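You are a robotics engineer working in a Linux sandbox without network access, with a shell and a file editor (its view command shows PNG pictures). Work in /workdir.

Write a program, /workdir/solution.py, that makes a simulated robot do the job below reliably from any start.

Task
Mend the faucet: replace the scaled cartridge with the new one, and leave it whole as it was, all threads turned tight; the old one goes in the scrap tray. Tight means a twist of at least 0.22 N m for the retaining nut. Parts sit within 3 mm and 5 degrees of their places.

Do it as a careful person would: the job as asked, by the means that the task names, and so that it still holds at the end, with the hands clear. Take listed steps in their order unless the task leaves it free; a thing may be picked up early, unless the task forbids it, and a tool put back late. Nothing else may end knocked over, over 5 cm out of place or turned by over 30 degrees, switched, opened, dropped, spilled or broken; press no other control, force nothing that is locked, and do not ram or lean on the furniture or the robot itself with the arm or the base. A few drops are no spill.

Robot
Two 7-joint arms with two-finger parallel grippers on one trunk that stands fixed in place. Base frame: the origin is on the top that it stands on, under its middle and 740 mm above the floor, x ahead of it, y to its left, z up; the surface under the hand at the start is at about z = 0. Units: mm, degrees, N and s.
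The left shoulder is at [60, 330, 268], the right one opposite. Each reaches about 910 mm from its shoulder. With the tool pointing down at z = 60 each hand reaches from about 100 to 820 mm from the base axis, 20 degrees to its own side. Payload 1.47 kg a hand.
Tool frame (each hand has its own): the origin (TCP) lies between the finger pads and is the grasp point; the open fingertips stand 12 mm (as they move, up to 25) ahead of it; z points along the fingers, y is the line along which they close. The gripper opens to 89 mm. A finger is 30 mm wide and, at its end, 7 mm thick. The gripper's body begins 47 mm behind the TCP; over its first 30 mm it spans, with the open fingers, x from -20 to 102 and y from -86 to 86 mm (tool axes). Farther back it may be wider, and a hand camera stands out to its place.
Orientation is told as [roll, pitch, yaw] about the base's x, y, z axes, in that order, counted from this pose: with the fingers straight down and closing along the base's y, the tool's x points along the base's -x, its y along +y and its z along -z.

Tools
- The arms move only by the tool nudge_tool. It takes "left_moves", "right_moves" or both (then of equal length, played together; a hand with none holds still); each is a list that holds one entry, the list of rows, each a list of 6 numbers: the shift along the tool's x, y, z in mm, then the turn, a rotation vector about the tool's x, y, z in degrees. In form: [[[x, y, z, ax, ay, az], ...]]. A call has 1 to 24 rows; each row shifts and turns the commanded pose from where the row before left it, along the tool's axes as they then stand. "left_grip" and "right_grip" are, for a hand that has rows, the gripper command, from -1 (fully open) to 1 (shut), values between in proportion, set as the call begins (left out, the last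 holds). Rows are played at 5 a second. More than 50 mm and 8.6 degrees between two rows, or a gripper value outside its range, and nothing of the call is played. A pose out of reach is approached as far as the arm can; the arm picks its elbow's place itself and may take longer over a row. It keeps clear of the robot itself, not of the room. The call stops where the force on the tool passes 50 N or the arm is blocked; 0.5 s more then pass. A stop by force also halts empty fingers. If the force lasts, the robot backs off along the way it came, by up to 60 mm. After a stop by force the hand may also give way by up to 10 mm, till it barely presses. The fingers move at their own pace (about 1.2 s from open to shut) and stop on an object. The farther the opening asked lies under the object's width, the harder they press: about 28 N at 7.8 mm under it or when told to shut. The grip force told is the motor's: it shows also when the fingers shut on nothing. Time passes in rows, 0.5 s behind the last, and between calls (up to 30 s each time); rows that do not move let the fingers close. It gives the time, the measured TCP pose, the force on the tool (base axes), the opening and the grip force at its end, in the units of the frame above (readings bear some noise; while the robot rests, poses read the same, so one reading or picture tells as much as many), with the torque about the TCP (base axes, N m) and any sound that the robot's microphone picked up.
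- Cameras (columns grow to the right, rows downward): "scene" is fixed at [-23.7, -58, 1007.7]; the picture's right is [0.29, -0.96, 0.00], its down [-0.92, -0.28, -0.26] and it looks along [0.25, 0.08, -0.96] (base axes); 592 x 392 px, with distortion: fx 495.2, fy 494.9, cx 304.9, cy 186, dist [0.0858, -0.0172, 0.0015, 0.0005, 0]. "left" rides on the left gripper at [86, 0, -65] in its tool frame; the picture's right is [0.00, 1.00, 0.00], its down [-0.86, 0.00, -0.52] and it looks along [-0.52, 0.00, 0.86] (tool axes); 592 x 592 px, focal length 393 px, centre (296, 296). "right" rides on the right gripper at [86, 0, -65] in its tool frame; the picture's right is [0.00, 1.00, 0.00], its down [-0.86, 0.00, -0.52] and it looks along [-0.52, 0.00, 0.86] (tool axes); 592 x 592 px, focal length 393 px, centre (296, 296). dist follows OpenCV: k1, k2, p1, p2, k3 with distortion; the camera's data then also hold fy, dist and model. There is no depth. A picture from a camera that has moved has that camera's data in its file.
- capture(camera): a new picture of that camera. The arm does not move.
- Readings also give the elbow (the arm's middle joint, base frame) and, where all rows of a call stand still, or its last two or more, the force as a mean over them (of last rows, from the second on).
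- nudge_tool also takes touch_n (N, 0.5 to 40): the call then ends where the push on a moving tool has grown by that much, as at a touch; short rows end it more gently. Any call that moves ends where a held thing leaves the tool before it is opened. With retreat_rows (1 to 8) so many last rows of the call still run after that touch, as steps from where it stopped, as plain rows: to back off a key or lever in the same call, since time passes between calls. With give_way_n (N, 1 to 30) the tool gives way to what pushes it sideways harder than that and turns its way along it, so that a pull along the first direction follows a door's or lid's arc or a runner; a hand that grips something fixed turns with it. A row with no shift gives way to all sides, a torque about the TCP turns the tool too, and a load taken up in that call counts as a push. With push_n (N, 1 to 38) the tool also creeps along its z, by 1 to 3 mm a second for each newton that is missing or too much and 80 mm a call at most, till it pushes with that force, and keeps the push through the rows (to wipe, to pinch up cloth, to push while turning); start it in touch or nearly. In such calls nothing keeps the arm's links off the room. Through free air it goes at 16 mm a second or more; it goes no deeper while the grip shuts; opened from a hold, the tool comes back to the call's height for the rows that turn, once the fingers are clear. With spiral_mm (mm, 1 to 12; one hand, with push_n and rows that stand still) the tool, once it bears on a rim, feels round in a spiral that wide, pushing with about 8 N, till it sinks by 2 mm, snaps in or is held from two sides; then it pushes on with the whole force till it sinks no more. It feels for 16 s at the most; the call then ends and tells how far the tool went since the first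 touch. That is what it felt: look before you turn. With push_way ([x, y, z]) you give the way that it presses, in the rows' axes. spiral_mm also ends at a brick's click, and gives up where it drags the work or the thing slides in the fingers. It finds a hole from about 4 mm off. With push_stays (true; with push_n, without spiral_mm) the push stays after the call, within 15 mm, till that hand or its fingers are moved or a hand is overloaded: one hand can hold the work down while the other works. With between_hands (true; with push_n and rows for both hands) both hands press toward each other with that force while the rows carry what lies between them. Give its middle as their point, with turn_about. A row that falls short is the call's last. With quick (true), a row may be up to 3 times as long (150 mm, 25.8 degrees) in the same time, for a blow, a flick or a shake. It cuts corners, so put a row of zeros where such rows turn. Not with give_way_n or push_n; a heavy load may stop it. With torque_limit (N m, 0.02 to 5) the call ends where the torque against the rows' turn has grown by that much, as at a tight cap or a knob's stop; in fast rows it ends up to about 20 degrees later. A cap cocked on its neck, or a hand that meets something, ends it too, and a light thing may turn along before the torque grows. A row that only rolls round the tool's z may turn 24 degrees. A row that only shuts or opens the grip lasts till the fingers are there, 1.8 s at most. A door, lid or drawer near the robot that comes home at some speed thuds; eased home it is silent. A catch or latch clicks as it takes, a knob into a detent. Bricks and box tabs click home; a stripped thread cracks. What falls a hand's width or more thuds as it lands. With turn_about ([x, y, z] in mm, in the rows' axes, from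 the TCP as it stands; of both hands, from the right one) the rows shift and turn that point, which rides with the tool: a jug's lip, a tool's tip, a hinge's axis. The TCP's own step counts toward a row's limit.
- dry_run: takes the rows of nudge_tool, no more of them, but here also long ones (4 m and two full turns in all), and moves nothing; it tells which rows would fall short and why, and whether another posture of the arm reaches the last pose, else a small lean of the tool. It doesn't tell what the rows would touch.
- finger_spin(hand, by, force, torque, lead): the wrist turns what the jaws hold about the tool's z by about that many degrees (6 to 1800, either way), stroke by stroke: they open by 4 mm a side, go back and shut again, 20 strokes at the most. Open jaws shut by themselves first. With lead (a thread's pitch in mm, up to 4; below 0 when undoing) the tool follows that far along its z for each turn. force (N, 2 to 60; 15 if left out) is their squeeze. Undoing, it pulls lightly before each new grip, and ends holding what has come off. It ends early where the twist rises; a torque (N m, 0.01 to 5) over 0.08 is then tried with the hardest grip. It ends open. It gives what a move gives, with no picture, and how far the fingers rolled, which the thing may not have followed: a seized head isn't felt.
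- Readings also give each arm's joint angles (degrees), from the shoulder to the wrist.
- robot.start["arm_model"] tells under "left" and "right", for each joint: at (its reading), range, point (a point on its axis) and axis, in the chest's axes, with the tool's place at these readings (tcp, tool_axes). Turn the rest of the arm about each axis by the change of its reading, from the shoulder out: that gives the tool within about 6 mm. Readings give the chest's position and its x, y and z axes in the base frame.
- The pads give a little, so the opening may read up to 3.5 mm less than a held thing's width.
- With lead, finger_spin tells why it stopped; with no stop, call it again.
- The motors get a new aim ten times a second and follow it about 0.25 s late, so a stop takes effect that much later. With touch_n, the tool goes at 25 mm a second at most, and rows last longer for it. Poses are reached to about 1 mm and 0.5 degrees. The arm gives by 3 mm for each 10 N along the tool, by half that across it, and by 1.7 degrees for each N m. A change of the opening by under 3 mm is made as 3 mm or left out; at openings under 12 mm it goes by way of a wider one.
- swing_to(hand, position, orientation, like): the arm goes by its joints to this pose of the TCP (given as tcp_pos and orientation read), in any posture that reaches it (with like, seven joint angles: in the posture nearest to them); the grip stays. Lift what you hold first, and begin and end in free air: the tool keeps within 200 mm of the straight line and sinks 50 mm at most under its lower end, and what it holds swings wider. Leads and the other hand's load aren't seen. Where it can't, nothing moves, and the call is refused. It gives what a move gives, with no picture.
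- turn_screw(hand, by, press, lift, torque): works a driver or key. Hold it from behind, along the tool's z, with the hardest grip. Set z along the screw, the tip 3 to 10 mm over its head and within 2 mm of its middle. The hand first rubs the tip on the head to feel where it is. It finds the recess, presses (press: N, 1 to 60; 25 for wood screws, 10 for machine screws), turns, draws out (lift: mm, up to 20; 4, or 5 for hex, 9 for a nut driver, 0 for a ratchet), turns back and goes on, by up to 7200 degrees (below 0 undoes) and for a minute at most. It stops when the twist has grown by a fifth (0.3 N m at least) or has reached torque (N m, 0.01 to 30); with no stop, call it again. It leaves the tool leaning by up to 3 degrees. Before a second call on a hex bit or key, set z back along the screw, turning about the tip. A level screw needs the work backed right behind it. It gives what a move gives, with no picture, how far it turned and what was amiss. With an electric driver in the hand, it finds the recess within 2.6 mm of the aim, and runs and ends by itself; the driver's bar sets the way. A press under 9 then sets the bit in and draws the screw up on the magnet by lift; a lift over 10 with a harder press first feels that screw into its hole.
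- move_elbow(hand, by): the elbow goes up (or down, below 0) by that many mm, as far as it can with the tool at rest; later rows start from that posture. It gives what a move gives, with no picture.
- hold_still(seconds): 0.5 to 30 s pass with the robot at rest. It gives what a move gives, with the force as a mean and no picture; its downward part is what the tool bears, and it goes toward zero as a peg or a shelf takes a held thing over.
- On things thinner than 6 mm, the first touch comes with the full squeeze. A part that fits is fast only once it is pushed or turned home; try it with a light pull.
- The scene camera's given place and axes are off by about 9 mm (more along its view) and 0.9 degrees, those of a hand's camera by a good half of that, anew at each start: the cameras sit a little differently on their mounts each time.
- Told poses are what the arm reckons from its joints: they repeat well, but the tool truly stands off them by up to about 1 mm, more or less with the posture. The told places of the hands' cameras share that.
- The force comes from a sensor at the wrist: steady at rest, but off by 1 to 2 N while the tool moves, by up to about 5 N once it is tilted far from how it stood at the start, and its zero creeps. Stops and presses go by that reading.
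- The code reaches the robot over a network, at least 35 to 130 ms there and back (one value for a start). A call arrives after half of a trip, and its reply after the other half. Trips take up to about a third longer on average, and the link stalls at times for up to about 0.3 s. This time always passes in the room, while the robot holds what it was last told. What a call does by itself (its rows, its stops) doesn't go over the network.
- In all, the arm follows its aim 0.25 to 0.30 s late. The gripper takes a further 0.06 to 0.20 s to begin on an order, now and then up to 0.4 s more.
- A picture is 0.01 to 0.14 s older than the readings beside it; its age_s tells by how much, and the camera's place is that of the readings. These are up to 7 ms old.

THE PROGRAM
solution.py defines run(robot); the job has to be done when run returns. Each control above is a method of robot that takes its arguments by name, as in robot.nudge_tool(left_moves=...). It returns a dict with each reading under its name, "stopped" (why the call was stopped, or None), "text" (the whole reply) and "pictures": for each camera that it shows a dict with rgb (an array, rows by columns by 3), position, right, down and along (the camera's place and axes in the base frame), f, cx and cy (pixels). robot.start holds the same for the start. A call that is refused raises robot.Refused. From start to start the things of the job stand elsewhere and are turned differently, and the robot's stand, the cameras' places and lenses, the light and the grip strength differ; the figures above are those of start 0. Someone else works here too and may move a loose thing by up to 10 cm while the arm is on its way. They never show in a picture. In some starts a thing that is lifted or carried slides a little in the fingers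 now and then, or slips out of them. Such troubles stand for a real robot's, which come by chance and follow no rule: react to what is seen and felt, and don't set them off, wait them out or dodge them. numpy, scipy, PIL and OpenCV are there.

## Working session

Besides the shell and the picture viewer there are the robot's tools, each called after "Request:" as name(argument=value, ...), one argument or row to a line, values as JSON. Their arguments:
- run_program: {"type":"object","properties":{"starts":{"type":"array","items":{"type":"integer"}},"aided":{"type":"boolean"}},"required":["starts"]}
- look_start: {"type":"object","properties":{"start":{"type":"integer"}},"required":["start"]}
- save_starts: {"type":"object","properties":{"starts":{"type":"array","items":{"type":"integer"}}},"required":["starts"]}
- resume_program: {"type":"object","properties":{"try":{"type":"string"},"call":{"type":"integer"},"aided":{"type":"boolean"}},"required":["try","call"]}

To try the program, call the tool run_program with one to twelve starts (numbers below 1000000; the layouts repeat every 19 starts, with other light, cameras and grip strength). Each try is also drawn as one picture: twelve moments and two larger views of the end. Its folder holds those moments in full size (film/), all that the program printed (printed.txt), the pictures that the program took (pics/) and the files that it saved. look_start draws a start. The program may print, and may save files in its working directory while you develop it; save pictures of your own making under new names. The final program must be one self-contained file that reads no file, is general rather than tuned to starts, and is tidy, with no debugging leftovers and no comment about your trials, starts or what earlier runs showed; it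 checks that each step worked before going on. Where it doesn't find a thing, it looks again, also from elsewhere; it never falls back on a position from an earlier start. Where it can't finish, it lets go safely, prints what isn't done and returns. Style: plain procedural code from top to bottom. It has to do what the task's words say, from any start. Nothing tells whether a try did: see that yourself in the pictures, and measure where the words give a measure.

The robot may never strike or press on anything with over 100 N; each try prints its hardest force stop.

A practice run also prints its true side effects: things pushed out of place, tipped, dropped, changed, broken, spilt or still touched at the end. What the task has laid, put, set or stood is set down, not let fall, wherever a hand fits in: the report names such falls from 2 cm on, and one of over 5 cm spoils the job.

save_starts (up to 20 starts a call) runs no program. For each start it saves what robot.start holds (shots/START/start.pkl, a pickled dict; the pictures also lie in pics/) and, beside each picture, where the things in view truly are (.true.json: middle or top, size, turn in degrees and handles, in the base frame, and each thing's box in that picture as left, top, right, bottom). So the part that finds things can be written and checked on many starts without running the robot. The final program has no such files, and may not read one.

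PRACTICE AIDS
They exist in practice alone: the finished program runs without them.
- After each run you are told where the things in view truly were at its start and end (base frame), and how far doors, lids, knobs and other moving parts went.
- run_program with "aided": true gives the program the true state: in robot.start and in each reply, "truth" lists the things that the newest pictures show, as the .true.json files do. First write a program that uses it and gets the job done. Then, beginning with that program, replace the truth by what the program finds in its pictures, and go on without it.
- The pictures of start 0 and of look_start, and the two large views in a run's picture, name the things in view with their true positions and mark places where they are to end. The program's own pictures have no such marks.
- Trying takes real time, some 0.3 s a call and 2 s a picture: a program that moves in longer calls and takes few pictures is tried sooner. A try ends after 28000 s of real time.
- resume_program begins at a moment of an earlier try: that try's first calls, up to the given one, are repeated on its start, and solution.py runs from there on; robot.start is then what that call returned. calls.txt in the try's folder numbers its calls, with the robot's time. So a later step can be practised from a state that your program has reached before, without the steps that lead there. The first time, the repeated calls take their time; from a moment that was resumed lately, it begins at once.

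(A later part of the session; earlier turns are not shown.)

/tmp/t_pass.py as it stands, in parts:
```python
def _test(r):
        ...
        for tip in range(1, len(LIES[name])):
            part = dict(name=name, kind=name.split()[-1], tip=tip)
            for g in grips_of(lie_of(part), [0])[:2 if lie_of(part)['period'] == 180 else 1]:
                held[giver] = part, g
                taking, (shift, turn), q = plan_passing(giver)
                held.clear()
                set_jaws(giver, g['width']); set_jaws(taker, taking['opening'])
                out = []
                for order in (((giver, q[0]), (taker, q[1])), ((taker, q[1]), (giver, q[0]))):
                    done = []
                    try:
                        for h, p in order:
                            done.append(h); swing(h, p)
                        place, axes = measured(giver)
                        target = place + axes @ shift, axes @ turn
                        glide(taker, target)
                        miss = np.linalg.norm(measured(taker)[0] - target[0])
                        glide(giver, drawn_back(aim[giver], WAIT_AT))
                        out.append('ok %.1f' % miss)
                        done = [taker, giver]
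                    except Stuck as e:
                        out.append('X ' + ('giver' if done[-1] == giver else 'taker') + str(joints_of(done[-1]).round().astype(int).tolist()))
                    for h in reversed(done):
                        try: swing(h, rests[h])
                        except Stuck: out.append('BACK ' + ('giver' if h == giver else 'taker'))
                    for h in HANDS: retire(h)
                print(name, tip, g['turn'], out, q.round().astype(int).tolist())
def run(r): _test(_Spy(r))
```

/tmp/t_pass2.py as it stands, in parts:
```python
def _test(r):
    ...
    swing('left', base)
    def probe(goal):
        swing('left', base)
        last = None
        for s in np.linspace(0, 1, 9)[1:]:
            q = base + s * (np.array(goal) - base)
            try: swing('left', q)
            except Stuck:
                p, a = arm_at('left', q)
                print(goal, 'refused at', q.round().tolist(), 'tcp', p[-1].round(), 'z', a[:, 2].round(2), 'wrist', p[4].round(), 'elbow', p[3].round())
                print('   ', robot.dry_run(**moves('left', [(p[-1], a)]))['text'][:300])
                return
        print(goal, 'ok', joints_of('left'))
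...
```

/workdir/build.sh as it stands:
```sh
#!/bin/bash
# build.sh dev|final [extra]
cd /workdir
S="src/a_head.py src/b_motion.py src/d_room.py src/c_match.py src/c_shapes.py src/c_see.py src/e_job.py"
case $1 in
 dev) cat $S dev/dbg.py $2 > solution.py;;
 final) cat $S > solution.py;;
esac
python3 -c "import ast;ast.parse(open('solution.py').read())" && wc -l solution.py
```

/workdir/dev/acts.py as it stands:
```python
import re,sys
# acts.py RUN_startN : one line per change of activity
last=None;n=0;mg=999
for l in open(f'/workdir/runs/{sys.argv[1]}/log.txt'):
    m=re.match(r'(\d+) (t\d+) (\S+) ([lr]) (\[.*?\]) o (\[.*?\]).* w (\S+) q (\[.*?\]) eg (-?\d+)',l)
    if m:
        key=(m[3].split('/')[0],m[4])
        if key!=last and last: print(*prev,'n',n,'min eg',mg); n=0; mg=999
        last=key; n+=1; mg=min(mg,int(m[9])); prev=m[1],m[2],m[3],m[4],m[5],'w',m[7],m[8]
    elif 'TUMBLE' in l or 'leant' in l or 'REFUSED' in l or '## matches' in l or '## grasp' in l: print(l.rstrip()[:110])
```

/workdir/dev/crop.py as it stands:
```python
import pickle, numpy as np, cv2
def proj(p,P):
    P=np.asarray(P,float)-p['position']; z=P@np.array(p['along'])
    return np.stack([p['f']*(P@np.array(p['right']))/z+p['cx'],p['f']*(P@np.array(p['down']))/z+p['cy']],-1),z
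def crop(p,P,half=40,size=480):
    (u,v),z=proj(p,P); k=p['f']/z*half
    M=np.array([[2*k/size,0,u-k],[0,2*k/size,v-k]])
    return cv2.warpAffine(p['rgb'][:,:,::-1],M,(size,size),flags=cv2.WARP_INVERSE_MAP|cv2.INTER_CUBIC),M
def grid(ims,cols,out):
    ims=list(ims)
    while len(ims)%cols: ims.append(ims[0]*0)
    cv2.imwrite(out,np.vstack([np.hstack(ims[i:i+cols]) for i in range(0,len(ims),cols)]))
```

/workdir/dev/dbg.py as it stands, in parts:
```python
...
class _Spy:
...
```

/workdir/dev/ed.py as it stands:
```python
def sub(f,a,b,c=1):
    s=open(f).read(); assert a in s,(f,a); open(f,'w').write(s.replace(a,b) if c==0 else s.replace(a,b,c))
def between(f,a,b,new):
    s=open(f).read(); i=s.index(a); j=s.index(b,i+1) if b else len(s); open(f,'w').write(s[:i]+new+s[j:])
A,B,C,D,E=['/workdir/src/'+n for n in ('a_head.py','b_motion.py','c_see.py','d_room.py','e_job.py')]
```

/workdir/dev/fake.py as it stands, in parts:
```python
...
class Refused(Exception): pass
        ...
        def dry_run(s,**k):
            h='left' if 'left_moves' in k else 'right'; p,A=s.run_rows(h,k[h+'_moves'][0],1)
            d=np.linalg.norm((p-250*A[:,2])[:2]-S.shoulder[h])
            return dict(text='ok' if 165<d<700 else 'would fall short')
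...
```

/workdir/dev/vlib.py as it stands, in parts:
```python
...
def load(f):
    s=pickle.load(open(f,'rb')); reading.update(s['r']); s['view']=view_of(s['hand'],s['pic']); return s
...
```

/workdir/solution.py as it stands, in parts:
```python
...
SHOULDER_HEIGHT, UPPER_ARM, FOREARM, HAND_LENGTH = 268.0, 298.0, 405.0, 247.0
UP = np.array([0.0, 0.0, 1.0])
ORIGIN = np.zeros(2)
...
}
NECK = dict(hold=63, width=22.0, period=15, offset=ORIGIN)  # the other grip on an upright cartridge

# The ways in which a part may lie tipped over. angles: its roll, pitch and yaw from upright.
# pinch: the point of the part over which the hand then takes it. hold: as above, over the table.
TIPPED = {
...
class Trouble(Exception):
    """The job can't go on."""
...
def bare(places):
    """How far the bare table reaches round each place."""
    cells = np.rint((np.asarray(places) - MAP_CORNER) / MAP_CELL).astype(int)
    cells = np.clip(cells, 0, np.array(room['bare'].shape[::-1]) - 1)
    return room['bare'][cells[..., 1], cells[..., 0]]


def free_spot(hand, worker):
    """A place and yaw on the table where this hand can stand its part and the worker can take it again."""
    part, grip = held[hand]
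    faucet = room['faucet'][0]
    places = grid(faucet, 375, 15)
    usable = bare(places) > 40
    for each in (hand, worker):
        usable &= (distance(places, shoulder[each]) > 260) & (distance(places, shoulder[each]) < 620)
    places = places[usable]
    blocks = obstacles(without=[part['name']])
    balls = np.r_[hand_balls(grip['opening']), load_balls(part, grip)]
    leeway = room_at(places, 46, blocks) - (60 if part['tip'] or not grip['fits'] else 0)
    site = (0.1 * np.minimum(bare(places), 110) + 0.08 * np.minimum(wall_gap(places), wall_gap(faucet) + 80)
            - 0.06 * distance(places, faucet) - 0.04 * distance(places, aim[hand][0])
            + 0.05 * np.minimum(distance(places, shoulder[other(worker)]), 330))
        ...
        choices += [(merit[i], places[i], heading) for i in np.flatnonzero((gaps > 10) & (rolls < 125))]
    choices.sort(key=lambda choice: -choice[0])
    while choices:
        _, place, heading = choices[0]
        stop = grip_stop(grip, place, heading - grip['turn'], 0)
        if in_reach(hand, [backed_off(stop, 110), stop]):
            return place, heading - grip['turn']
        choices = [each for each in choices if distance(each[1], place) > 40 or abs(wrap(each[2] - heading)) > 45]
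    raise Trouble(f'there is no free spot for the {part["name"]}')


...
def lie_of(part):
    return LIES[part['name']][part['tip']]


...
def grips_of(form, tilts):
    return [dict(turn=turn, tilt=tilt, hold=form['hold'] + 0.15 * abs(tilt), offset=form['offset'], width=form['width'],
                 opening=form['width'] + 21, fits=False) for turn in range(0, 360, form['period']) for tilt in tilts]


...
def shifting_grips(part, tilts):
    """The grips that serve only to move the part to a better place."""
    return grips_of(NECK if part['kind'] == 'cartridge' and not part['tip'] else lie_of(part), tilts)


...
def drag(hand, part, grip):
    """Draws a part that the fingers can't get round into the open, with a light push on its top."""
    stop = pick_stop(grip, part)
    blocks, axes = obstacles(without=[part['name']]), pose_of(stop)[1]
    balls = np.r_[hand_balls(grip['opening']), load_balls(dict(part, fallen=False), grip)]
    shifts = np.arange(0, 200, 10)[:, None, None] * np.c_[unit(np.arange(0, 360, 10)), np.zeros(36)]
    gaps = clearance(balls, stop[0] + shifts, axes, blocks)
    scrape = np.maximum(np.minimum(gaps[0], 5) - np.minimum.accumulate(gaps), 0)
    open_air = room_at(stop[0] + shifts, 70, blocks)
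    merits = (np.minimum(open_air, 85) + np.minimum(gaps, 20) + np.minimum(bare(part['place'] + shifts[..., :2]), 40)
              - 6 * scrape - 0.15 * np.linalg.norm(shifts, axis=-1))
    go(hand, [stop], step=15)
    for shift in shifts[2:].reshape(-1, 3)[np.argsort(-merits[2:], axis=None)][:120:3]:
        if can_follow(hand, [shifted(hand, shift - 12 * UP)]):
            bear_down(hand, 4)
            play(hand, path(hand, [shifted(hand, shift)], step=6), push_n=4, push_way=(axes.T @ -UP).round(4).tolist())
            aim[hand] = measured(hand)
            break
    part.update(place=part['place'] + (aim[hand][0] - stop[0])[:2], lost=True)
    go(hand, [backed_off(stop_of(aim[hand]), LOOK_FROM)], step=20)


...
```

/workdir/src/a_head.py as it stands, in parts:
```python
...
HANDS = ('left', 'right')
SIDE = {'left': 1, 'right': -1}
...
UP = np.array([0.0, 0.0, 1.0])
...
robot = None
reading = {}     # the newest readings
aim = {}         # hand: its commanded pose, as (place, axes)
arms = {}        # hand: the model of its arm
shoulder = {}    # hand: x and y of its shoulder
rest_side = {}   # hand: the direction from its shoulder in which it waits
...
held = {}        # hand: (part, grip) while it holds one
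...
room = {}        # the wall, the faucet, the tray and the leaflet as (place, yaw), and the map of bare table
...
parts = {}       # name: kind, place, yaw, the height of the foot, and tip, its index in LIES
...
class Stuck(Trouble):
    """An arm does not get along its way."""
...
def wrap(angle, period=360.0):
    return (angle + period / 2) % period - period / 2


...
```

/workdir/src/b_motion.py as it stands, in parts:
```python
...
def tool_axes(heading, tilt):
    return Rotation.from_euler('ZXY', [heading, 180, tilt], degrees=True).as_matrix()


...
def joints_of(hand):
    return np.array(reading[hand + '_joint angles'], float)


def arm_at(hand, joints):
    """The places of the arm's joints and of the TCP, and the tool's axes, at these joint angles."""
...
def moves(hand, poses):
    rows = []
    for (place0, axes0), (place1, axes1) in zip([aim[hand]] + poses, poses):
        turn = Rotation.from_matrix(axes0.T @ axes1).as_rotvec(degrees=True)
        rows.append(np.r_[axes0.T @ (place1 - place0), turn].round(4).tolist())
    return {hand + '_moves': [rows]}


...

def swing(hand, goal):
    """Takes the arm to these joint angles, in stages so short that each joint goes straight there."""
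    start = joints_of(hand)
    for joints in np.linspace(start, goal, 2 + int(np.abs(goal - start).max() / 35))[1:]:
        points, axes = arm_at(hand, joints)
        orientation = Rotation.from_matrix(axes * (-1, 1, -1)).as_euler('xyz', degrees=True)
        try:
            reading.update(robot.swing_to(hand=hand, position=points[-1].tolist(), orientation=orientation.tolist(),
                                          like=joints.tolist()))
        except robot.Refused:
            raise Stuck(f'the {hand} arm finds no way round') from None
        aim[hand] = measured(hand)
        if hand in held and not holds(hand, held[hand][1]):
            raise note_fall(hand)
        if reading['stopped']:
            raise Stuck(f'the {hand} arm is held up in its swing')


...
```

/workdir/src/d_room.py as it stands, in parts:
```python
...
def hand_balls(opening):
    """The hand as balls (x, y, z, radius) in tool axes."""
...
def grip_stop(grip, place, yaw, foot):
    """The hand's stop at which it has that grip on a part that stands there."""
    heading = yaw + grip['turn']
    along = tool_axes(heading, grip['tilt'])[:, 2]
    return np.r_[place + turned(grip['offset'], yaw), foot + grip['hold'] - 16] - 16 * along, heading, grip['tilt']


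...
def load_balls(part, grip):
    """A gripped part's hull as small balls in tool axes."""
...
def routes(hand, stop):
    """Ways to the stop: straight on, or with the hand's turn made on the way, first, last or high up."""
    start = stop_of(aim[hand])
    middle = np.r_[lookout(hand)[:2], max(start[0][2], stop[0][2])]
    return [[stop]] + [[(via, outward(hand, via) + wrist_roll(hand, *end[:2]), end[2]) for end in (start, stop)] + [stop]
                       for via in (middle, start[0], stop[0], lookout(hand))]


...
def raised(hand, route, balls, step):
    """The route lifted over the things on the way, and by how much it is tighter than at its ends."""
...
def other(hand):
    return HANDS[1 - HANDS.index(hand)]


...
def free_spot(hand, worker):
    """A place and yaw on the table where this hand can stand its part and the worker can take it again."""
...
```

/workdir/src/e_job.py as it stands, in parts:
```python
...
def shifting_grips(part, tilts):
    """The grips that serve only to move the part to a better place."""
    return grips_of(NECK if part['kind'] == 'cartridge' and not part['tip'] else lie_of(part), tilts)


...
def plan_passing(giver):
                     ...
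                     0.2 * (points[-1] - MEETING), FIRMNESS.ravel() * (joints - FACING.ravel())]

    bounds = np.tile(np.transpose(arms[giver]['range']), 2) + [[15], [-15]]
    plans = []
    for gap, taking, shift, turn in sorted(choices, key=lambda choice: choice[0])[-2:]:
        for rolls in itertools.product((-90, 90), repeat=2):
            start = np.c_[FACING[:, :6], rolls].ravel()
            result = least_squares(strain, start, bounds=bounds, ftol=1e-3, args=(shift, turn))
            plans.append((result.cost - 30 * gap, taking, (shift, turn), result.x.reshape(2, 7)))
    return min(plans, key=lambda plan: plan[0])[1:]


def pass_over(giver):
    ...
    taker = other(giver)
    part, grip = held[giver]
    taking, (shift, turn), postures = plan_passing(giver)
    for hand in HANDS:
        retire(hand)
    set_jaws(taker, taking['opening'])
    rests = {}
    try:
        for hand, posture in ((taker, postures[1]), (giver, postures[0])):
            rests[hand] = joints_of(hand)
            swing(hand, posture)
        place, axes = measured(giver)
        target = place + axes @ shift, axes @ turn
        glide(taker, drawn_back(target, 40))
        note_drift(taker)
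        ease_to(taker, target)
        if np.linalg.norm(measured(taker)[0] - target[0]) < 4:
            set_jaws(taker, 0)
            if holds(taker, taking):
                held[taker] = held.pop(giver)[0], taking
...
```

Request:
run_program(
  starts=[0],
  aided=true,
)

```text
start 0: the program ran to its end; ended at 67 s after 64 calls; force stops 0; side effects: none; picture: runs/040_start0/film.png
truly, at the start (base frame, mm): cartridge middle [229.0, 243.0, 37.0], turned -45.0 degrees; dome cover middle [203.0, 0.0, 97.0], turned -70.0 degrees; faucet lever middle [214.0, -32.0, 119.0], turned -70.0 degrees; faucet scrap top [253.0, -255.0, 4.0], turned -70.0 degrees; leaflet middle [531.0, 85.0, 133.0], turned -87.0 degrees; scrap tray middle [253.0, -255.0, 13.0], turned -70.0 degrees
truly, at the end (base frame, mm): cartridge middle [229.0, 243.0, 37.0], turned -45.0 degrees; dome cover middle [203.0, 0.0, 97.0], turned -70.0 degrees; faucet lever middle [214.0, -32.0, 119.0], turned -70.0 degrees; faucet scrap top [253.0, -255.0, 4.0], turned -70.0 degrees
[35, -10, -15, 133, 116, 120, 0] ok [ 34.2 -10.  -14.3 133.  115.9 120.2   0.2]
[35, -11, -10, 116, 87, 122, 0] ok [ 3.380e+01 -1.110e+01 -8.900e+00  1.163e+02  8.720e+01  1.222e+02
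 -1.000e-01]
[18, -11, -10, 140, 87, 122, 0] ok [ 17.7 -11.3  -9.8 140.2  87.  121.8   0.2]
[18, -11, -10, 116, 135, 122, 0] ok [ 21.9 -11.1 -13.4 115.9 134.2 121.5  -0.6]
[35, -10, -15, 133, 116, 100, 0] ok [ 32.4  -9.8 -12.5 132.9 116.1 100.5   0.3]
[20, -10, -20, 115, 116, 100, 0] ok [ 1.950e+01 -9.900e+00 -1.950e+01  1.150e+02  1.162e+02  1.002e+02
  1.000e-01]
```

```bash
cd /workdir; python3 - <<'EOF'
s=open('/tmp/t_pass2.py').read()
i=s.index("    def probe(goal)")
s=s[:i]+'''    def probe(goal, n, label):
        swing('left', base)
        for s in np.linspace(0, 1, n + 1)[1:]:
            q = base + s * (np.array(goal) - base)
            try: swing('left', q)
            except Stuck:
                p, a = arm_at('left', q)
                print(label, n, goal, 'refused at', q.round().tolist(), 'tcp', p[-1].round(), 'z', a[:, 2].round(2), 'wrist', p[4].round(), 'elbow', p[3].round())
                print('   ', robot.dry_run(**moves('left', [(p[-1], a)]))['text'][:300])
                return
        print(label, n, goal, 'ok', joints_of('left').round())
    G = [35, -10, -15, 133, 116, 120, 0]
    for n in (1, 2): probe(G, n, 'far')
    swing('left', base)
    swing('right', np.array([19, -15, 0, 65, 0, 130, -60.]))
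    for n in (1, 2, 8): probe(G, n, 'rest')
    swing('left', base)
    swing('right', np.array([54, -46, 0, 103, 0, 72, 5.]))
    for n in (1, 2, 8): probe(G, n, 'wait')
def run(r): _test(_Spy(r))
'''
open('/tmp/t_pass2.py','w').write(s)
EOF
./build.sh dev /tmp/t_pass2.py
```

```text
1688 solution.py
```

Request:
run_program(
  starts=[0],
  aided=true,
)

```text
start 0: the program ran to its end; ended at 52 s after 51 calls; force stops 0; side effects: none; picture: runs/041_start0/film.png
truly, at the start (base frame, mm): cartridge middle [229.0, 243.0, 37.0], turned -45.0 degrees; dome cover middle [203.0, 0.0, 97.0], turned -70.0 degrees; faucet lever middle [214.0, -32.0, 119.0], turned -70.0 degrees; faucet scrap top [253.0, -255.0, 4.0], turned -70.0 degrees; leaflet middle [531.0, 85.0, 133.0], turned -87.0 degrees; scrap tray middle [253.0, -255.0, 13.0], turned -70.0 degrees
truly, at the end (base frame, mm): cartridge middle [229.0, 243.0, 37.0], turned -45.0 degrees; dome cover middle [203.0, 0.0, 97.0], turned -70.0 degrees; faucet lever middle [214.0, -32.0, 119.0], turned -70.0 degrees; faucet scrap top [253.0, -255.0, 4.0], turned -70.0 degrees
far 1 [35, -10, -15, 133, 116, 120, 0] refused at [35.0, -10.0, -15.0, 133.0, 116.0, 120.0, 0.0] tcp [309.  12. 576.] z [-0.46 -0.63  0.63] wrist [374. 223. 442.] elbow [ 67. 342. 565.]
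    every row is in reach
far 2 [35, -10, -15, 133, 116, 120, 0] ok [ 34. -10. -14. 133. 116. 120.  -0.]
rest 1 [35, -10, -15, 133, 116, 120, 0] refused at [35.0, -10.0, -15.0, 133.0, 116.0, 120.0, 0.0] tcp [309.  12. 576.] z [-0.46 -0.63  0.63] wrist [374. 223. 442.] elbow [ 67. 342. 565.]
    every row is in reach
rest 2 [35, -10, -15, 133, 116, 120, 0] ok [ 33. -10. -14. 133. 116. 120.   0.]
rest 8 [35, -10, -15, 133, 116, 120, 0] ok [ 30. -10. -11. 133. 116. 121.   0.]
wait 1 [35, -10, -15, 133, 116, 120, 0] refused at [35.0, -10.0, -15.0, 133.0, 116.0, 120.0, 0.0] tcp [309.  12. 576.] z [-0.46 -0.63  0.63] wrist [374. 223. 442.] elbow [ 67. 342. 565.]
    every row is in reach
wait 2 [35, -10, -15, 133, 116, 120, 0] ok [ 34. -10. -14. 133. 116. 120.  -0.]
wait 8 [35, -10, -15, 133, 116, 120, 0] ok [ 31. -10. -11. 133. 116. 121.   0.]
```

```bash
cd /workdir; cat > /tmp/e2.py <<'EOF'
exec(open('/workdir/dev/ed.py').read())
sub(B,'def swing(hand, goal):','def swing(hand, goal, stage=28.0):')
sub(B,'.max() / 35))[1:]','.max() / stage))[1:]')
sub(B,'''        except robot.Refused:
            raise Stuck(f'the {hand} arm finds no way round') from None
''','''        except robot.Refused:
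            if stage > 5:
                return swing(hand, goal, stage / 2)
            raise Stuck(f'the {hand} arm finds no way round') from None
''')
sub(E,'''        for hand, posture in ((taker, postures[1]), (giver, postures[0])):
            rests[hand] = joints_of(hand)
            swing(hand, posture)
''','''        for hand in sorted(HANDS, key=lambda each: SIDE[each] * rest_side[each]):
            rests[hand] = joints_of(hand)
            swing(hand, postures[hand == taker])
''')
EOF
python3 /tmp/e2.py; python3 dev/acts.py 038_start153 | cut -c1-170 | head -120
```

```text
3 t5 survey/overview/retire r [264.3, -168.8, 599.9] w 88.7 [38, -14, 0, 64, 0, 130, -60] n 3 min eg 999
17 t30 survey/overview/retire l [197.5, 550.3, 599.7] w 88.7 [-56, -15, 0, 64, 0, 130, 60] n 8 min eg 999
26 t42 survey/overview/travel r [259.8, -109.0, 450.4] w 88.7 [-29, -66, 42, 110, 18, 102, 50] n 4 min eg 999
38 t64 centre_on_faucet/travel l [202.4, 101.2, 184.0] w 88.7 [35, -41, 20, 157, 15, 63, -118] n 4 min eg 743
42 t70 hover_over/choose_grip/retire r [264.1, -168.7, 599.8] w 88.7 [36, -15, 1, 64, 0, 130, 59] n 3 min eg 640
46 t76 take/grasp/settle l [202.5, 100.1, 171.5] w 62.9 [15, -48, 39, 157, 31, 66, -39] n 2 min eg 800
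47 t78 grasp/ease_to/glide l [202.1, 100.1, 132.9] w 62.9 [15, -44, 44, 161, 34, 58, -39] n 1 min eg 789
   ## grasp True [('lever', [202.4, 100.0], 290, 107.0, 0)]   cpu 0.0
   ## TUMBLE lever ['shift_part', 'take', 'lift'] [202. 100. 139.]
55 t87 take/grasp/settle l [202.6, 99.9, 171.0] w 62.3 [15, -48, 40, 157, 31, 66, -39] n 5 min eg 789
56 t89 grasp/ease_to/glide l [202.5, 100.0, 133.2] w 62.3 [15, -44, 44, 161, 34, 58, -39] n 1 min eg 787
   ## grasp True [('lever', [202.4, 100.0], 290, 107.0, 0)]   cpu 0.0
59 t93 take/lift l [201.9, 100.3, 162.1] w 41.6 [15, -47, 41, 158, 32, 64, -39] n 3 min eg 787
   ## TUMBLE lever ['set_aside', 'stand', 'travel'] [175.  52. 181.]
63 t119 set_aside/stand/travel l [160.8, 27.8, 150.5] w 55.7 [16, -38, 53, 151, 35, 59, -34] n 2 min eg 772
   ## matches lever 3 [(0.31, [195, -83], 239, 0, 1)] cpu 22.5
76 t135 search/views_round/travel l [145.8, 30.8, 221.3] w 88.7 [45, -24, 17, 139, 18, 75, -140] n 4 min eg 670
89 t176 likely_spots/overview/retire l [197.7, 550.3, 599.9] w 88.7 [-56, -15, 0, 64, 0, 130, 60] n 6 min eg 606
   ## matches lever 6 [(0.58, [73, 80], 165, 0, 1), (0.56, [74, 80], 165, 0, 0), (0.44, [69, 80], 165, 0, 0), 
97 t190 likely_spots/overview/travel r [259.7, -109.9, 449.8] w 88.7 [0, -45, 41, 111, -2, 97, 75] n 3 min eg 585
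102 t225 search/views_round/retire r [264.3, -168.7, 599.7] w 88.7 [35, -15, 1, 64, 0, 130, 59] n 3 min eg 640
   ## matches lever 3 [(0.47, [74, 81], 165, 0, 1)] cpu 3.4
116 t256 search/views_round/travel l [100.4, 107.2, 217.7] w 88.7 [74, -69, -22, 170, 9, 67, -73] n 6 min eg 651
119 t263 choose_grip/retire/travel l [259.9, 108.8, 449.8] w 88.7 [62, -29, -9, 107, -4, 102, -49] n 1 min eg 643
122 t270 hover_over/choose_grip/retire l [197.9, 550.4, 600.0] w 88.7 [-57, -14, 0, 64, 0, 130, -55] n 3 min eg 620
131 t287 take/drag l [103.5, 85.9, 97.6] w 1.5 [43, -42, 43, 168, 36, 51, 9] n 6 min eg 718
   ## matches lever 3 [(0.4, [96, 83], 165, 0, 1)] cpu 20.3
144 t303 search/views_round/travel l [86.1, 85.9, 219.4] w 88.7 [69, -43, 1, 154, 15, 74, -114] n 4 min eg 664
157 t340 likely_spots/overview/retire l [197.5, 550.5, 600.4] w 88.7 [-58, -14, 0, 63, 0, 131, 59] n 6 min eg 619
   ## matches lever 6 [(0.56, [95, 83], 166, 0, 0), (0.54, [94, 83], 165, 0, 1), (0.47, [101, 81], 166, 0, 0),
165 t354 likely_spots/overview/travel r [259.9, -110.2, 450.3] w 88.7 [-1, -45, 41, 111, -1, 97, 74] n 3 min eg 586
170 t388 search/views_round/retire r [263.8, -169.3, 599.9] w 88.7 [35, -15, 1, 64, 0, 130, 59] n 3 min eg 640
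   ## matches lever 3 [(0.46, [96, 82], 165, 0, 1)] cpu 5.1
182 t407 search/views_round/travel l [79.1, 87.5, 220.7] w 88.7 [53, -41, 16, 151, 22, 80, -135] n 4 min eg 704
185 t416 choose_grip/retire/travel l [260.2, 109.1, 450.0] w 88.7 [17, -31, 18, 106, 9, 103, -71] n 1 min eg 716
188 t422 hover_over/choose_grip/retire l [198.0, 550.2, 600.2] w 88.7 [-55, -14, -1, 64, 0, 130, -59] n 3 min eg 622
197 t439 take/drag l [79.0, 92.3, 96.5] w 1.1 [52, -43, 39, 170, 34, 51, -14] n 6 min eg 708
   ## matches lever 3 [(0.52, [86, 87], 166, 0, 1)] cpu 20.4
211 t461 search/views_round/travel l [31.9, 139.3, 210.1] w 88.7 [78, -63, 15, 163, 14, 80, -142] n 4 min eg 664
214 t486 choose_grip/retire/travel l [260.8, 108.6, 449.5] w 88.7 [27, -29, 12, 106, 6, 102, -67] n 1 min eg 701
217 t493 hover_over/choose_grip/retire l [198.2, 550.4, 600.5] w 88.7 [-55, -15, -1, 64, 0, 130, -59] n 3 min eg 623
227 t511 take/drag l [103.9, 80.8, 97.7] w 1.1 [44, -39, 41, 167, 33, 49, 11] n 7 min eg 705
   ## matches lever 3 [(0.44, [104, 81], 166, 0, 1)] cpu 21.0
240 t528 search/views_round/travel l [87.4, 84.5, 220.3] w 88.7 [73, -39, -1, 151, 11, 76, -126] n 4 min eg 643
243 t553 choose_grip/retire/travel l [260.0, 110.0, 449.6] w 88.7 [41, -29, 3, 107, 2, 102, -62] n 1 min eg 681
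246 t560 hover_over/choose_grip/retire l [198.1, 550.5, 600.2] w 88.7 [-54, -15, -2, 64, 0, 130, -59] n 3 min eg 624
256 t578 take/drag l [90.1, 95.3, 99.1] w 2.1 [50, -45, 39, 171, 34, 51, -15] n 7 min eg 712
   ## matches lever 3 [(0.52, [95, 89], 167, 0, 1)] cpu 20.3
268 t595 search/views_round/travel l [42.5, 142.9, 210.5] w 88.7 [104, -64, -7, 164, -6, 79, -122] n 4 min eg 536
271 t620 choose_grip/retire/travel l [260.1, 109.3, 450.3] w 88.7 [60, -29, -7, 107, -4, 102, -55] n 1 min eg 648
274 t627 hover_over/choose_grip/retire l [197.6, 550.7, 599.9] w 88.7 [-55, -14, -1, 64, 0, 130, -59] n 3 min eg 622
285 t649 take/drag l [93.8, 88.6, 75.2] w 2.1 [49, -36, 41, 171, 35, 43, 14] n 8 min eg 679
   ## matches lever 3 [(0.42, [38, 75], 164, 0, 1)] cpu 20.9
298 t666 search/views_round/travel l [77.9, 88.3, 220.5] w 88.7 [74, -44, -1, 155, 13, 74, -110] n 4 min eg 647
301 t690 choose_grip/retire/travel l [260.0, 110.5, 450.1] w 88.7 [45, -29, 1, 107, 0, 102, -60] n 1 min eg 675
304 t697 hover_over/choose_grip/retire l [197.6, 550.5, 600.0] w 88.7 [-55, -15, -1, 64, 0, 130, -59] n 3 min eg 622
324 t717 take/drag l [17.8, 90.3, 99.2] w 1.5 [56, -44, 34, 172, 53, 57, 62] n 7 min eg 696
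   ## matches lever 3 [(0.5, [6, 89], 168, 0, 1)] cpu 18.5
340 t740 search/views_round/travel l [40.0, 107.6, 217.9] w 88.7 [75, -66, -9, 170, 22, 71, -85] n 6 min eg 545
349 t766 take/grasp/settle l [-74.3, 105.6, 59.8] w 34.8 [92, -3, 48, 153, -29, 56, -28] n 2 min eg 647
350 t769 grasp/ease_to/glide l [-52.4, 100.7, 28.7] w 35.1 [89, 3, 46, 155, -39, 52, -21] n 1 min eg 645
   ## grasp True [('lever', [6.3, 89.2], 169, 0.0, 1)]   cpu 0.0
352 t772 take/lift l [-96.6, 109.5, 48.4] w 16.0 [92, 3, 50, 149, -33, 58, -21] n 2 min eg 646
367 t805 set_aside/stand/travel l [-107.2, -45.4, 178.4] w 0.0 [16, -19, 107, 120, -12, 71, -55] n 1 min eg 730
371 t810 search/views_round/travel l [-175.2, -45.2, 210.4] w 88.7 [23, -59, 74, 119, 56, 87, -100] n 1 min eg 851
400 t817 views_round/retire/travel l [-144.9, -34.5, 228.5] w 88.7 [19, -69, 66, 121, 60, 98, -105] n 2 min eg 874
404 t821 back_out/ease_to/glide l [-178.3, -54.4, 269.3] w 88.7 [5, -82, 57, 107, 70, 118, -106] n 1 min eg 897
411 t825 views_round/retire/travel l [-151.3, -43.5, 280.6] w 88.7 [-4, -95, 45, 110, 77, 133, -115] n 2 min eg 899
418 t829 back_out/ease_to/glide l [-190.5, -43.3, 321.5] w 88.7 [-5, -88, 43, 100, 78, 135, -108] n 1 min eg 896
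425 t832 views_round/retire/travel l [-170.6, -36.4, 326.7] w 88.7 [-4, -88, 42, 102, 74, 135, -114] n 2 min eg 896
430 t836 back_out/ease_to/glide l [-210.2, -35.9, 366.5] w 88.7 [-5, -81, 41, 90, 76, 137, -106] n 1 min eg 888
437 t839 views_round/retire/travel l [-188.1, -29.4, 370.7] w 88.7 [-6, -82, 39, 93, 74, 139, -109] n 2 min eg 887
442 t843 back_out/ease_to/glide l [-227.2, -29.1, 410.1] w 88.7 [-7, -75, 40, 81, 77, 140, -99] n 1 min eg 875
445 t847 search/views_round/retire l [197.5, 550.8, 599.8] w 88.7 [-56, -15, -1, 64, 0, 130, -57] n 3 min eg 622
   ## matches lever 2 [(0.39, [71, -4], 3, 0, 3)] cpu 11.3
466 t866 search/views_round/travel r [-118.1, -84.7, 217.7] w 88.7 [81, -79, 57, 160, 42, 61, 25] n 6 min eg 669
474 t887 overview/retire/travel r [260.3, -109.6, 450.4] w 88.7 [26, -30, 12, 106, 6, 102, 42] n 2 min eg 716
477 t891 likely_spots/overview/retire r [264.1, -168.9, 599.6] w 88.7 [36, -14, 1, 64, 0, 130, 50] n 3 min eg 640
489 t912 likely_spots/overview/retire l [197.4, 550.3, 600.3] w 88.7 [-56, -15, -1, 64, 0, 130, 60] n 6 min eg 612
   ## matches lever 6 [(0.16, [152, -135], 65, 0, 3), (0.16, [140, -163], 65, 0, 3), (0.16, [151, -138], 246, 
497 t926 likely_spots/overview/travel r [259.5, -110.4, 449.5] w 88.7 [-1, -46, 41, 111, -1, 97, 74] n 3 min eg 590
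538 t965 search/views_round/retire r [264.0, -168.5, 599.5] w 88.7 [35, -15, 1, 64, 0, 130, 59] n 3 min eg 642
   ## matches lever 3 [(0.32, [169, -167], 78, 4, 1)] cpu 5.7
   ## matches lever 3 [(0.15, [226, 66], 307, 19, 2)] cpu 6.1
   ## matches lever 3 [(0.33, [159, -160], 71, 0, 1)] cpu 5.0
575 t1024 search/views_round/travel l [226.3, -22.5, 210.4] w 88.7 [47, -14, 16, 134, 4, 59, 121] n 11 min eg 572
585 t1046 likely_spots/overview/retire l [197.6, 550.4, 599.9] w 88.7 [-57, -14, 0, 64, 0, 130, 44] n 5 min eg 595
   ## matches lever 4 [(0.43, [219, 68], 287, 19, 2), (0.38, [244, 1], 100, 0, 3), (0.33, [-56, 1], 198, 0, 2)
590 t1055 likely_spots/overview/travel r [260.4, -110.3, 450.7] w 88.7 [31, -50, 18, 126, -6, 79, 43] n 2 min eg 659
595 t1089 search/views_round/retire r [264.1, -169.3, 600.0] w 88.7 [32, -14, 3, 63, 1, 131, 43] n 3 min eg 640
   ## matches lever 3 [(0.18, [268, 92], 89, 0, 1)] cpu 5.0
   ## matches lever 3 [(0.27, [179, -81], 260, 0, 2)] cpu 6.1
   ## matches lever 0 [] cpu 0.0
620 t1130 search/views_round/travel l [260.8, 67.1, 209.2] w 88.7 [-20, -57, 57, 141, 45, 82, 87] n 9 min eg 656
643 t1142 choose_grip/retire/travel l [261.0, 109.8, 450.3] w 88.7 [-8, -38, 31, 105, 19, 107, 35] n 1 min eg 747
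```

```bash
cd /workdir; awk '/^352 /,/^371 /' runs/038_start153/log.txt | cut -c1-220; grep -n -A22 "^274 " runs/038_start153/log.txt | cut -c1-200
```

```text
352 t772 take/lift l [-96.6, 109.5, 48.4] o [0.1, -35.0, -11.1] F [0.2, 0.7, -0.6] Tz -0.05 w 16.0 q [92, 3, 50, 149, -33, 58, -21] eg 651 
   >> stops so far: 2
353    dry set_aside/free_spot/in_reach left hand would fall short: row 3, 7 (row 3: the arm would meet the robot's body; short by 22.0 mm and 4.0 degrees; no clear posture reaches the last 
354    dry set_aside/free_spot/in_reach left hand would fall short: row 3, 4, 5, 6, 7, 8, 9, 10, 11, 12, 13, 14, 15, 16, 17 (row 3: the arm would meet the robot's body; short by 31.0 mm and 
355    dry set_aside/free_spot/in_reach left hand would fall short: row 5, 8 (row 5: the arm would meet the robot's body; short by 11.0 mm and 2.0 degrees; no clear posture reaches the last 
356    dry set_aside/free_spot/in_reach left hand would fall short: row 3, 4, 5, 6, 7, 8, 9, 10, 11, 12, 13, 14, 15, 16, 17 (row 3: the arm would meet the robot's body; short by 76.0 mm and 
357    dry set_aside/free_spot/in_reach left hand would fall short: row 8 (row 8: the arm would meet the robot's body; short by 21.0 mm and 0.0 degrees; another posture of the arm reaches th
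358    dry set_aside/free_spot/in_reach left hand would fall short: row 3, 4, 5, 6, 7, 8, 9, 10, 11, 12, 13, 14, 15, 16 (row 3: the arm would meet the robot's body; short by 76.0 mm and 13.0
359    dry set_aside/free_spot/in_reach left hand would fall short: row 6, 9 (row 6: the arm would meet the robot's body; short by 44.0 mm and 8.0 degrees; no clear posture reaches the last 
360    dry set_aside/free_spot/in_reach left hand would fall short: row 3, 4, 5, 6, 7, 8, 9, 10, 11, 12, 13, 14, 15, 16, 17, 18, 19 (row 3: the arm would meet the robot's body; short by 31.0
362    dry set_aside/stand/travel left hand would fall short: row 10, 12 (row 10: the arm would meet the robot's body; short by 18.0 mm and 1.0 degrees; another posture of the arm reac
363    dry set_aside/stand/travel left hand would fall short: row 4, 5, 6, 7, 8, 9, 10, 11, 12, 13, 14, 15, 16, 17 (row 4: the arm would meet the robot's body; short by 32.0 mm and 8.0
365    dry set_aside/stand/travel left hand would fall short: row 9, 11, 12, 13 (row 9: the arm would meet the robot's body; short by 4.0 mm and 0.0 degrees; another posture of the arm
366    dry set_aside/stand/travel left hand would fall short: row 4, 5, 6, 7, 8, 9, 10, 11, 12, 13, 14, 15, 16, 17, 18, 19 (row 4: the arm would meet the robot's body; short by 94.0 mm
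367 t805 set_aside/stand/travel l [-107.2, -45.4, 178.4] o [-0.1, -35.1, -3.4] F [0.3, 0.5, 0.1] Tz -0.03 w 0.0 q [16, -19, 107, 120, -12, 71, -55] eg 730 
   >> stops so far: 2
   >> stopped in row 16 (left hand): the held thing left the tool; the commanded pose is now the measured one
368 t806  l [-106.5, -45.2, 238.4] o [0.0, -34.9, -3.7] F [0.3, 0.3, 0.4] Tz -0.02 w 45.2 q [24, -13, 99, 115, -16, 81, -55] eg 699 {'grip': -0.01}
   >> heard: thud, thud
   >> stops so far: 2
371 t810 search/views_round/travel l [-175.2, -45.2, 210.4] o [-0.1, 0.1, -0.1] F [-0.2, 0.3, 0.4] Tz 0.02 w 88.7 q [23, -59, 74, 119, 56, 87, -100] eg 851 {'grip': -1.0}
212:274 t627 hover_over/choose_grip/retire l [197.6, 550.7, 599.9] o [0.0, -0.2, 178.1] F [-0.3, 0.2, 0.0] Tz 0.01 w 88.7 q [-55, -14, -1, 64, 0, 130, -59] eg 622 
213-277 t634 take/hover_over/travel l [95.5, 88.3, 111.5] o [-0.1, 0.2, 137.0] F [0.3, 0.2, 0.5] Tz 0.01 w 2.1 q [9, -95, 67, 162, 69, 102, -17] eg 905 {'grip': 0.95}
214-   ## sight True [('lever', [94.6, 88.8], 167, 0.0, 1)]   cpu 0.0
215-278 t637 take/drag l [95.5, 88.2, 61.5] o [-0.1, 0.2, 137.1] F [-0.1, 0.3, 0.0] Tz 0.0 w 2.1 q [42, -35, 50, 171, 42, 41, 10] eg 738 
216-280 t640 take/drag/bear_down l [95.5, 88.4, 50.0] o [-0.1, 0.2, 137.1] F [-0.1, 0.3, 0.2] Tz 0.02 w 2.1 q [43, -30, 49, 171, 40, 36, 11] eg 720 {'push_n': 4}
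217-281 t642 take/drag/bear_down l [95.9, 88.7, 38.1] o [-0.1, 0.2, 137.0] F [0.0, 0.1, 0.3] Tz 0.01 w 2.1 q [44, -25, 48, 172, 38, 30, 13] eg 700 {'push_n': 4}
218-282 t644 take/drag/bear_down l [95.6, 88.3, 27.6] o [-0.1, 0.2, 137.0] F [-0.1, 0.1, 0.3] Tz 0.01 w 2.1 q [43, -21, 50, 172, 38, 26, 13] eg 689 {'push_n': 4}
219-283 t646 take/drag/bear_down l [96.0, 88.1, 24.7] o [-0.1, 0.1, 137.0] F [0.0, 1.4, 4.2] Tz 0.0 w 2.1 q [44, -19, 48, 172, 35, 24, 15] eg 679 {'push_n': 4}
220-284 t648 take/drag l [94.3, 88.0, 24.9] o [-0.1, 0.2, 137.1] F [0.4, 0.3, 1.2] Tz 0.0 w 2.1 q [44, -19, 48, 172, 36, 24, 15] eg 680 {'push_n': 4}
221-   >> stops so far: 1
222-   >> stopped in row 2 (left hand): the arm was blocked (hand on something outside); the commanded pose is now the measured one
223-285 t649 take/drag l [93.8, 88.6, 75.2] o [0.0, 0.4, 137.1] F [0.0, -0.1, 0.3] Tz 0.02 w 2.1 q [49, -36, 41, 171, 35, 43, 14] eg 725 
224-   >> stops so far: 1
225-288 t651 search/views_round/travel l [142.6, 39.8, 209.7] o [0.1, 0.1, 135.3] F [-0.3, 0.2, 0.2] Tz 0.01 w 88.7 q [39, -38, 30, 149, 20, 66, 11] eg 736 {'grip': -1.0}
226-   >> stops so far: 1
227-289    snap 44 views_round [('cartridge', [18.0, 143.0], 0.0, 105.0, 0), ('retaining nut', [203.0, 100.0], 80.0, -70.0, 0), ('dome cover', [203.0, 100.0], 88.0, -70.0, 0), ('faucet lever', [6.0, 8
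228-292 t655 search/views_round/travel l [142.4, 136.5, 209.8] o [0.0, -0.2, -134.8] F [-0.2, 0.0, 0.1] Tz 0.0 w 88.7 q [22, -68, 33, 159, 31, 86, 78] eg 855 {'grip': -1.0}
229-   >> stops so far: 1
230-293    snap 45 views_round [('cartridge', [18.0, 143.0], 0.0, 105.0, 0), ('retaining nut', [203.0, 100.0], 80.0, -70.0, 0), ('dome cover', [203.0, 100.0], 88.0, -70.0, 0), ('faucet lever', [6.0, 8
231-297 t662 search/views_round/travel l [259.7, 110.0, 220.4] o [0.0, 10.4, 104.2] F [-0.6, 0.6, 0.6] Tz 0.01 w 88.7 q [38, -43, 5, 156, 10, 58, -38] eg 735 {'grip': -1.0}
232-   >> stops so far: 1
233-298 t666 search/views_round/travel l [77.9, 88.3, 220.5] o [0.1, 14.9, 0.2] F [0.0, 0.3, 0.3] Tz 0.02 w 88.7 q [74, -44, -1, 155, 13, 74, -110] eg 647 {'grip': -1.0}
234-   >> stops so far: 1
```

```bash
cd /workdir; ls runs/038_start153 | sed -n 40,60p | tr '\n' ' '; grep -n "^36[0-7]" runs/038_start153/calls.txt | cut -c1-600; sed -n 360,369p runs/038_start153/calls.txt | cut -c1-400
```

```text
p36_views_round.pkl p37_views_round.pkl p38_views_round.pkl p39_views_round.pkl p40_views_round.pkl p41_views_round.pkl p42_views_round.pkl p43_views_round.pkl p44_views_round.pkl p45_views_round.pkl p46_views_round.pkl p47_views_round.pkl p48_views_round.pkl p49_views_round.pkl p50_views_round.pkl p51_views_round.pkl p52_overview.pkl p53_overview.pkl p54_overview.pkl p55_overview.pkl p56_overview.pkl 360:360 794.1 s dry_run
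361:361 794.2 s dry_run
362:362 794.8 s dry_run
363:363 796.6 s dry_run
364:364 797.4 s dry_run
365:365 798.1 s dry_run
366:366 800.3 s dry_run
367:367 804.9 s nudge_tool
360 794.1 s dry_run
361 794.2 s dry_run
362 794.8 s dry_run
363 796.6 s dry_run
364 797.4 s dry_run
365 798.1 s dry_run
366 800.3 s dry_run
367 804.9 s nudge_tool
368 805.9 s nudge_tool
369 806.0 s dry_run
```

```bash
cd /workdir; grep -n "snap 5[01] \|snap 49 " runs/038_start153/log.txt | cut -c1-60; cat > /tmp/t5.py <<'EOF'
exec(open('/workdir/dev/vlib.py').read())
np.set_printoptions(precision=1,suppress=True,linewidth=200)
s=load('runs/038_start153/p50_views_round.pkl'); room.update(s['room']); parts.update(s['parts'])
arms.update(pickle.load(open('/workdir/shots/0/start.pkl','rb'))['arm_model'])
shoulder.update(left=np.array([60.,330]),right=np.array([60.,-330]))
print({k:v for k,v in room.items() if k!='bare'}, parts['new cartridge']['place'])
part=parts['lever']; part.update(place=np.array([6.3,89.2]),yaw=169,tip=1,fallen=True,fitted=False,foot=0)
g=[g for g in shifting_grips(part,(-35,)) if abs(wrap(169+g['turn']-169))<1][0]
held['left']=part,g
aim['left']=np.array([-96.6,109.5,48.4]),tool_axes(169,-35); reading['left_grip_width']=16
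n=[0]
def in_reach(hand,stops):
    n[0]+=1; print('try',stops[-1]); return n[0]>4
place,yaw=free_spot('left','left')
stop=grip_stop(g,place,yaw,0); stop=(stop[0]+47*UP,*stop[1:])
balls=np.r_[hand_balls(16),load_balls(part,g)]
for route in routes('left',stop):
    stops,lack=raised('left',route,balls,25.); print(lack,[s[0].round().tolist() for s in stops[::3]])
EOF
python3 /tmp/t5.py
```

```text
286:341    snap 49 views_round [('cartridge', [18.0, 143.0],
324:372    snap 50 views_round [('cartridge', [18.0, 143.0],
445:467    snap 51 views_round [('cartridge', [18.0, 143.0],
{'wall': (array([672.9,  11.7]), np.float64(361.0)), 'leaflet': (array([402.5,  77. ]), np.float64(-10.0)), 'faucet': (array([202.4, 100. ]), np.float64(289.5)), 'tray': (array([ 215. , -137.5]), np.float64(65.0))} [ 18.2 145.2]
try (array([   5.5, -179.3,   28.9]), 220, -35)
try (array([ -39.5, -194.3,   28.9]), 220, -35)
try (array([ -65.1, -134.1,   28.9]), 160, -35)
try (array([ -83.2, -193. ,   28.9]), 240, -35)
try (array([-113.8, -140. ,   28.9]), 180, -35)
23.46036166044471 [[-97.0, 110.0, 48.0], [-101.0, 52.0, 175.0], [-105.0, -6.0, 175.0], [-109.0, -63.0, 177.0], [-112.0, -121.0, 74.0]]
99.6438770012026 [[-97.0, 110.0, 48.0], [-41.0, 101.0, 125.0], [15.0, 84.0, 125.0], [72.0, 80.0, 125.0], [129.0, 90.0, 125.0], [183.0, 110.0, 191.0], [241.0, 110.0, 193.0], [244.0, 99.0, 188.0], [195.0, 67.0, 188.0], [146.0, 34.0, 132.0], [97.0, 1.0, 132.0], [49.0, -31.0, 132.0], [-0.0, -64.0, 132.0], [-49.0, -97.0, 132.0], [-98.0, -129.0, 76.0]]
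23.858063621915452 [[-97.0, 110.0, 48.0], [-98.0, 90.0, 173.0], [-102.0, 33.0, 173.0], [-106.0, -25.0, 177.0], [-110.0, -82.0, 131.0], [-114.0, -140.0, 76.0]]
23.306353350108033 [[-97.0, 110.0, 48.0], [-101.0, 52.0, 175.0], [-105.0, -6.0, 175.0], [-109.0, -63.0, 177.0], [-112.0, -121.0, 74.0], [-114.0, -140.0, 76.0]]
61.66364231005328 [[-97.0, 110.0, 48.0], [-58.0, 109.0, 124.0], [-24.0, 94.0, 137.0], [15.0, 84.0, 179.0], [56.0, 80.0, 220.0], [97.0, 83.0, 580.0], [136.0, 92.0, 598.0], [171.0, 106.0, 598.0], [208.0, 110.0, 598.0], [247.0, 110.0, 598.0], [248.0, 102.0, 598.0], [210.0, 77.0, 598.0], [173.0, 52.0, 598.0], [135.0, 27.0, 617.0], [98.0, 2.0, 612.0], [61.0, -23.0, 250.0], [23.0, -48.0, 213.0], [-14.0, -73.0, 176.0], [-52.0, -98.0, 138.0], [-89.0, -123.0, 101.0], [-114.0, -140.0, 76.0]]
```

```bash
cd /workdir; cat > /tmp/e3.py <<'EOF'
exec(open('/workdir/dev/ed.py').read())
sub(A,'''NECK = dict(hold=63, width=22.0, period=15, offset=ORIGIN)  # the other grip on an upright cartridge
''','''NECK = dict(hold=63, width=22.0, period=15, offset=ORIGIN)  # the other grip on an upright cartridge
HUB = [dict(hold=27, width=41.6, period=180, offset=ORIGIN),  # the other grip on a lever that lies upside down
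       dict(hold=38, width=24.0, period=180, offset=ORIGIN)]  # and on one that lies on its side
''')
sub(E,'''    return grips_of(NECK if part['kind'] == 'cartridge' and not part['tip'] else lie_of(part), tilts)
''','''    grips = grips_of(NECK if part['kind'] == 'cartridge' and not part['tip'] else lie_of(part), tilts)
    if part['kind'] == 'lever' and part['tip']:
        grips += grips_of(HUB[part['tip'] > 1], tilts)
    return grips
''')
sub(E,'''    merits = (np.minimum(open_air, 85) + np.minimum(gaps, 20) + np.minimum(bare(part['place'] + shifts[..., :2]), 40)
              - 6 * scrape - 0.15 * np.linalg.norm(shifts, axis=-1))
''','''    goals = part['place'] + shifts[..., :2]
    merits = (np.minimum(open_air, 85) + np.minimum(gaps, 20) + np.minimum(bare(goals), 40)
              + np.minimum(goals[..., 0], TRUNK_FRONT) - 6 * scrape - 0.15 * np.linalg.norm(shifts, axis=-1))
''')
sub(D,'''    usable = bare(places) > 40
''','''    usable = (bare(places) > 40) & (places[:, 0] > TRUNK_FRONT)
''')
sub(D,"raise Trouble(f'there is no free spot","raise Stuck(f'there is no free spot")
sub(A,'''UP = np.array''','''TRUNK_FRONT = 60.0
UP = np.array''')
EOF
python3 /tmp/e3.py; grep -h "set_aside/stand/bear_down" runs/02[3-8]*/log.txt | awk '{print $5}' | tr -d '[,' | sort -n | head -20 | tr '\n' ' '; ./build.sh dev /tmp/t_pass.py; sed -i 's/for order in (((giver, q\[0\]), (taker, q\[1\])), ((taker, q\[1\]), (giver, q\[0\]))):/for order in [[(h, q[int(h == taker)]) for h in sorted(HANDS, key=lambda each: SIDE[each] * rest_side[each])]]:/; s/^                        done = \[taker, giver\]$//' solution.py; grep -n "for order in" solution.py
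```

```text
79.3 79.6 79.6 79.7 103.2 103.4 113.0 113.4 113.7 113.9 118.6 118.7 118.7 118.8 118.8 118.8 118.8 118.8 118.9 118.9 1708 solution.py
669:    dx, dy = (cv2.Sobel(image, -1, *order, scale=0.125) for order in ((1, 0), (0, 1)))
1689:                for order in [[(h, q[int(h == taker)]) for h in sorted(HANDS, key=lambda each: SIDE[each] * rest_side[each])]]:
```

```bash
cd /workdir; cat > /tmp/e4.py <<'EOF'
exec(open('/workdir/dev/ed.py').read())
sub(E,'postures[hand == taker]','postures[hand]')
sub(E,'''            plans.append((result.cost - 30 * gap, taking, (shift, turn), result.x.reshape(2, 7)))
''','''            postures = {giver: result.x[:7], other(giver): result.x[7:]}
            plans.append((result.cost - 30 * gap, taking, (shift, turn), postures))
''')
s=open('/tmp/t_pass.py').read()
s=s.replace("for order in (((giver, q[0]), (taker, q[1])), ((taker, q[1]), (giver, q[0]))):","for order in [[(h, q[h]) for h in sorted(HANDS, key=lambda each: SIDE[each] * rest_side[each])]]:").replace("                        done = [taker, giver]\n","").replace(", q.round().astype(int).tolist())",")")
open('/tmp/t_pass.py','w').write(s)
EOF
python3 /tmp/e4.py; ./build.sh dev /tmp/t_pass.py
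```

```text
1708 solution.py
```

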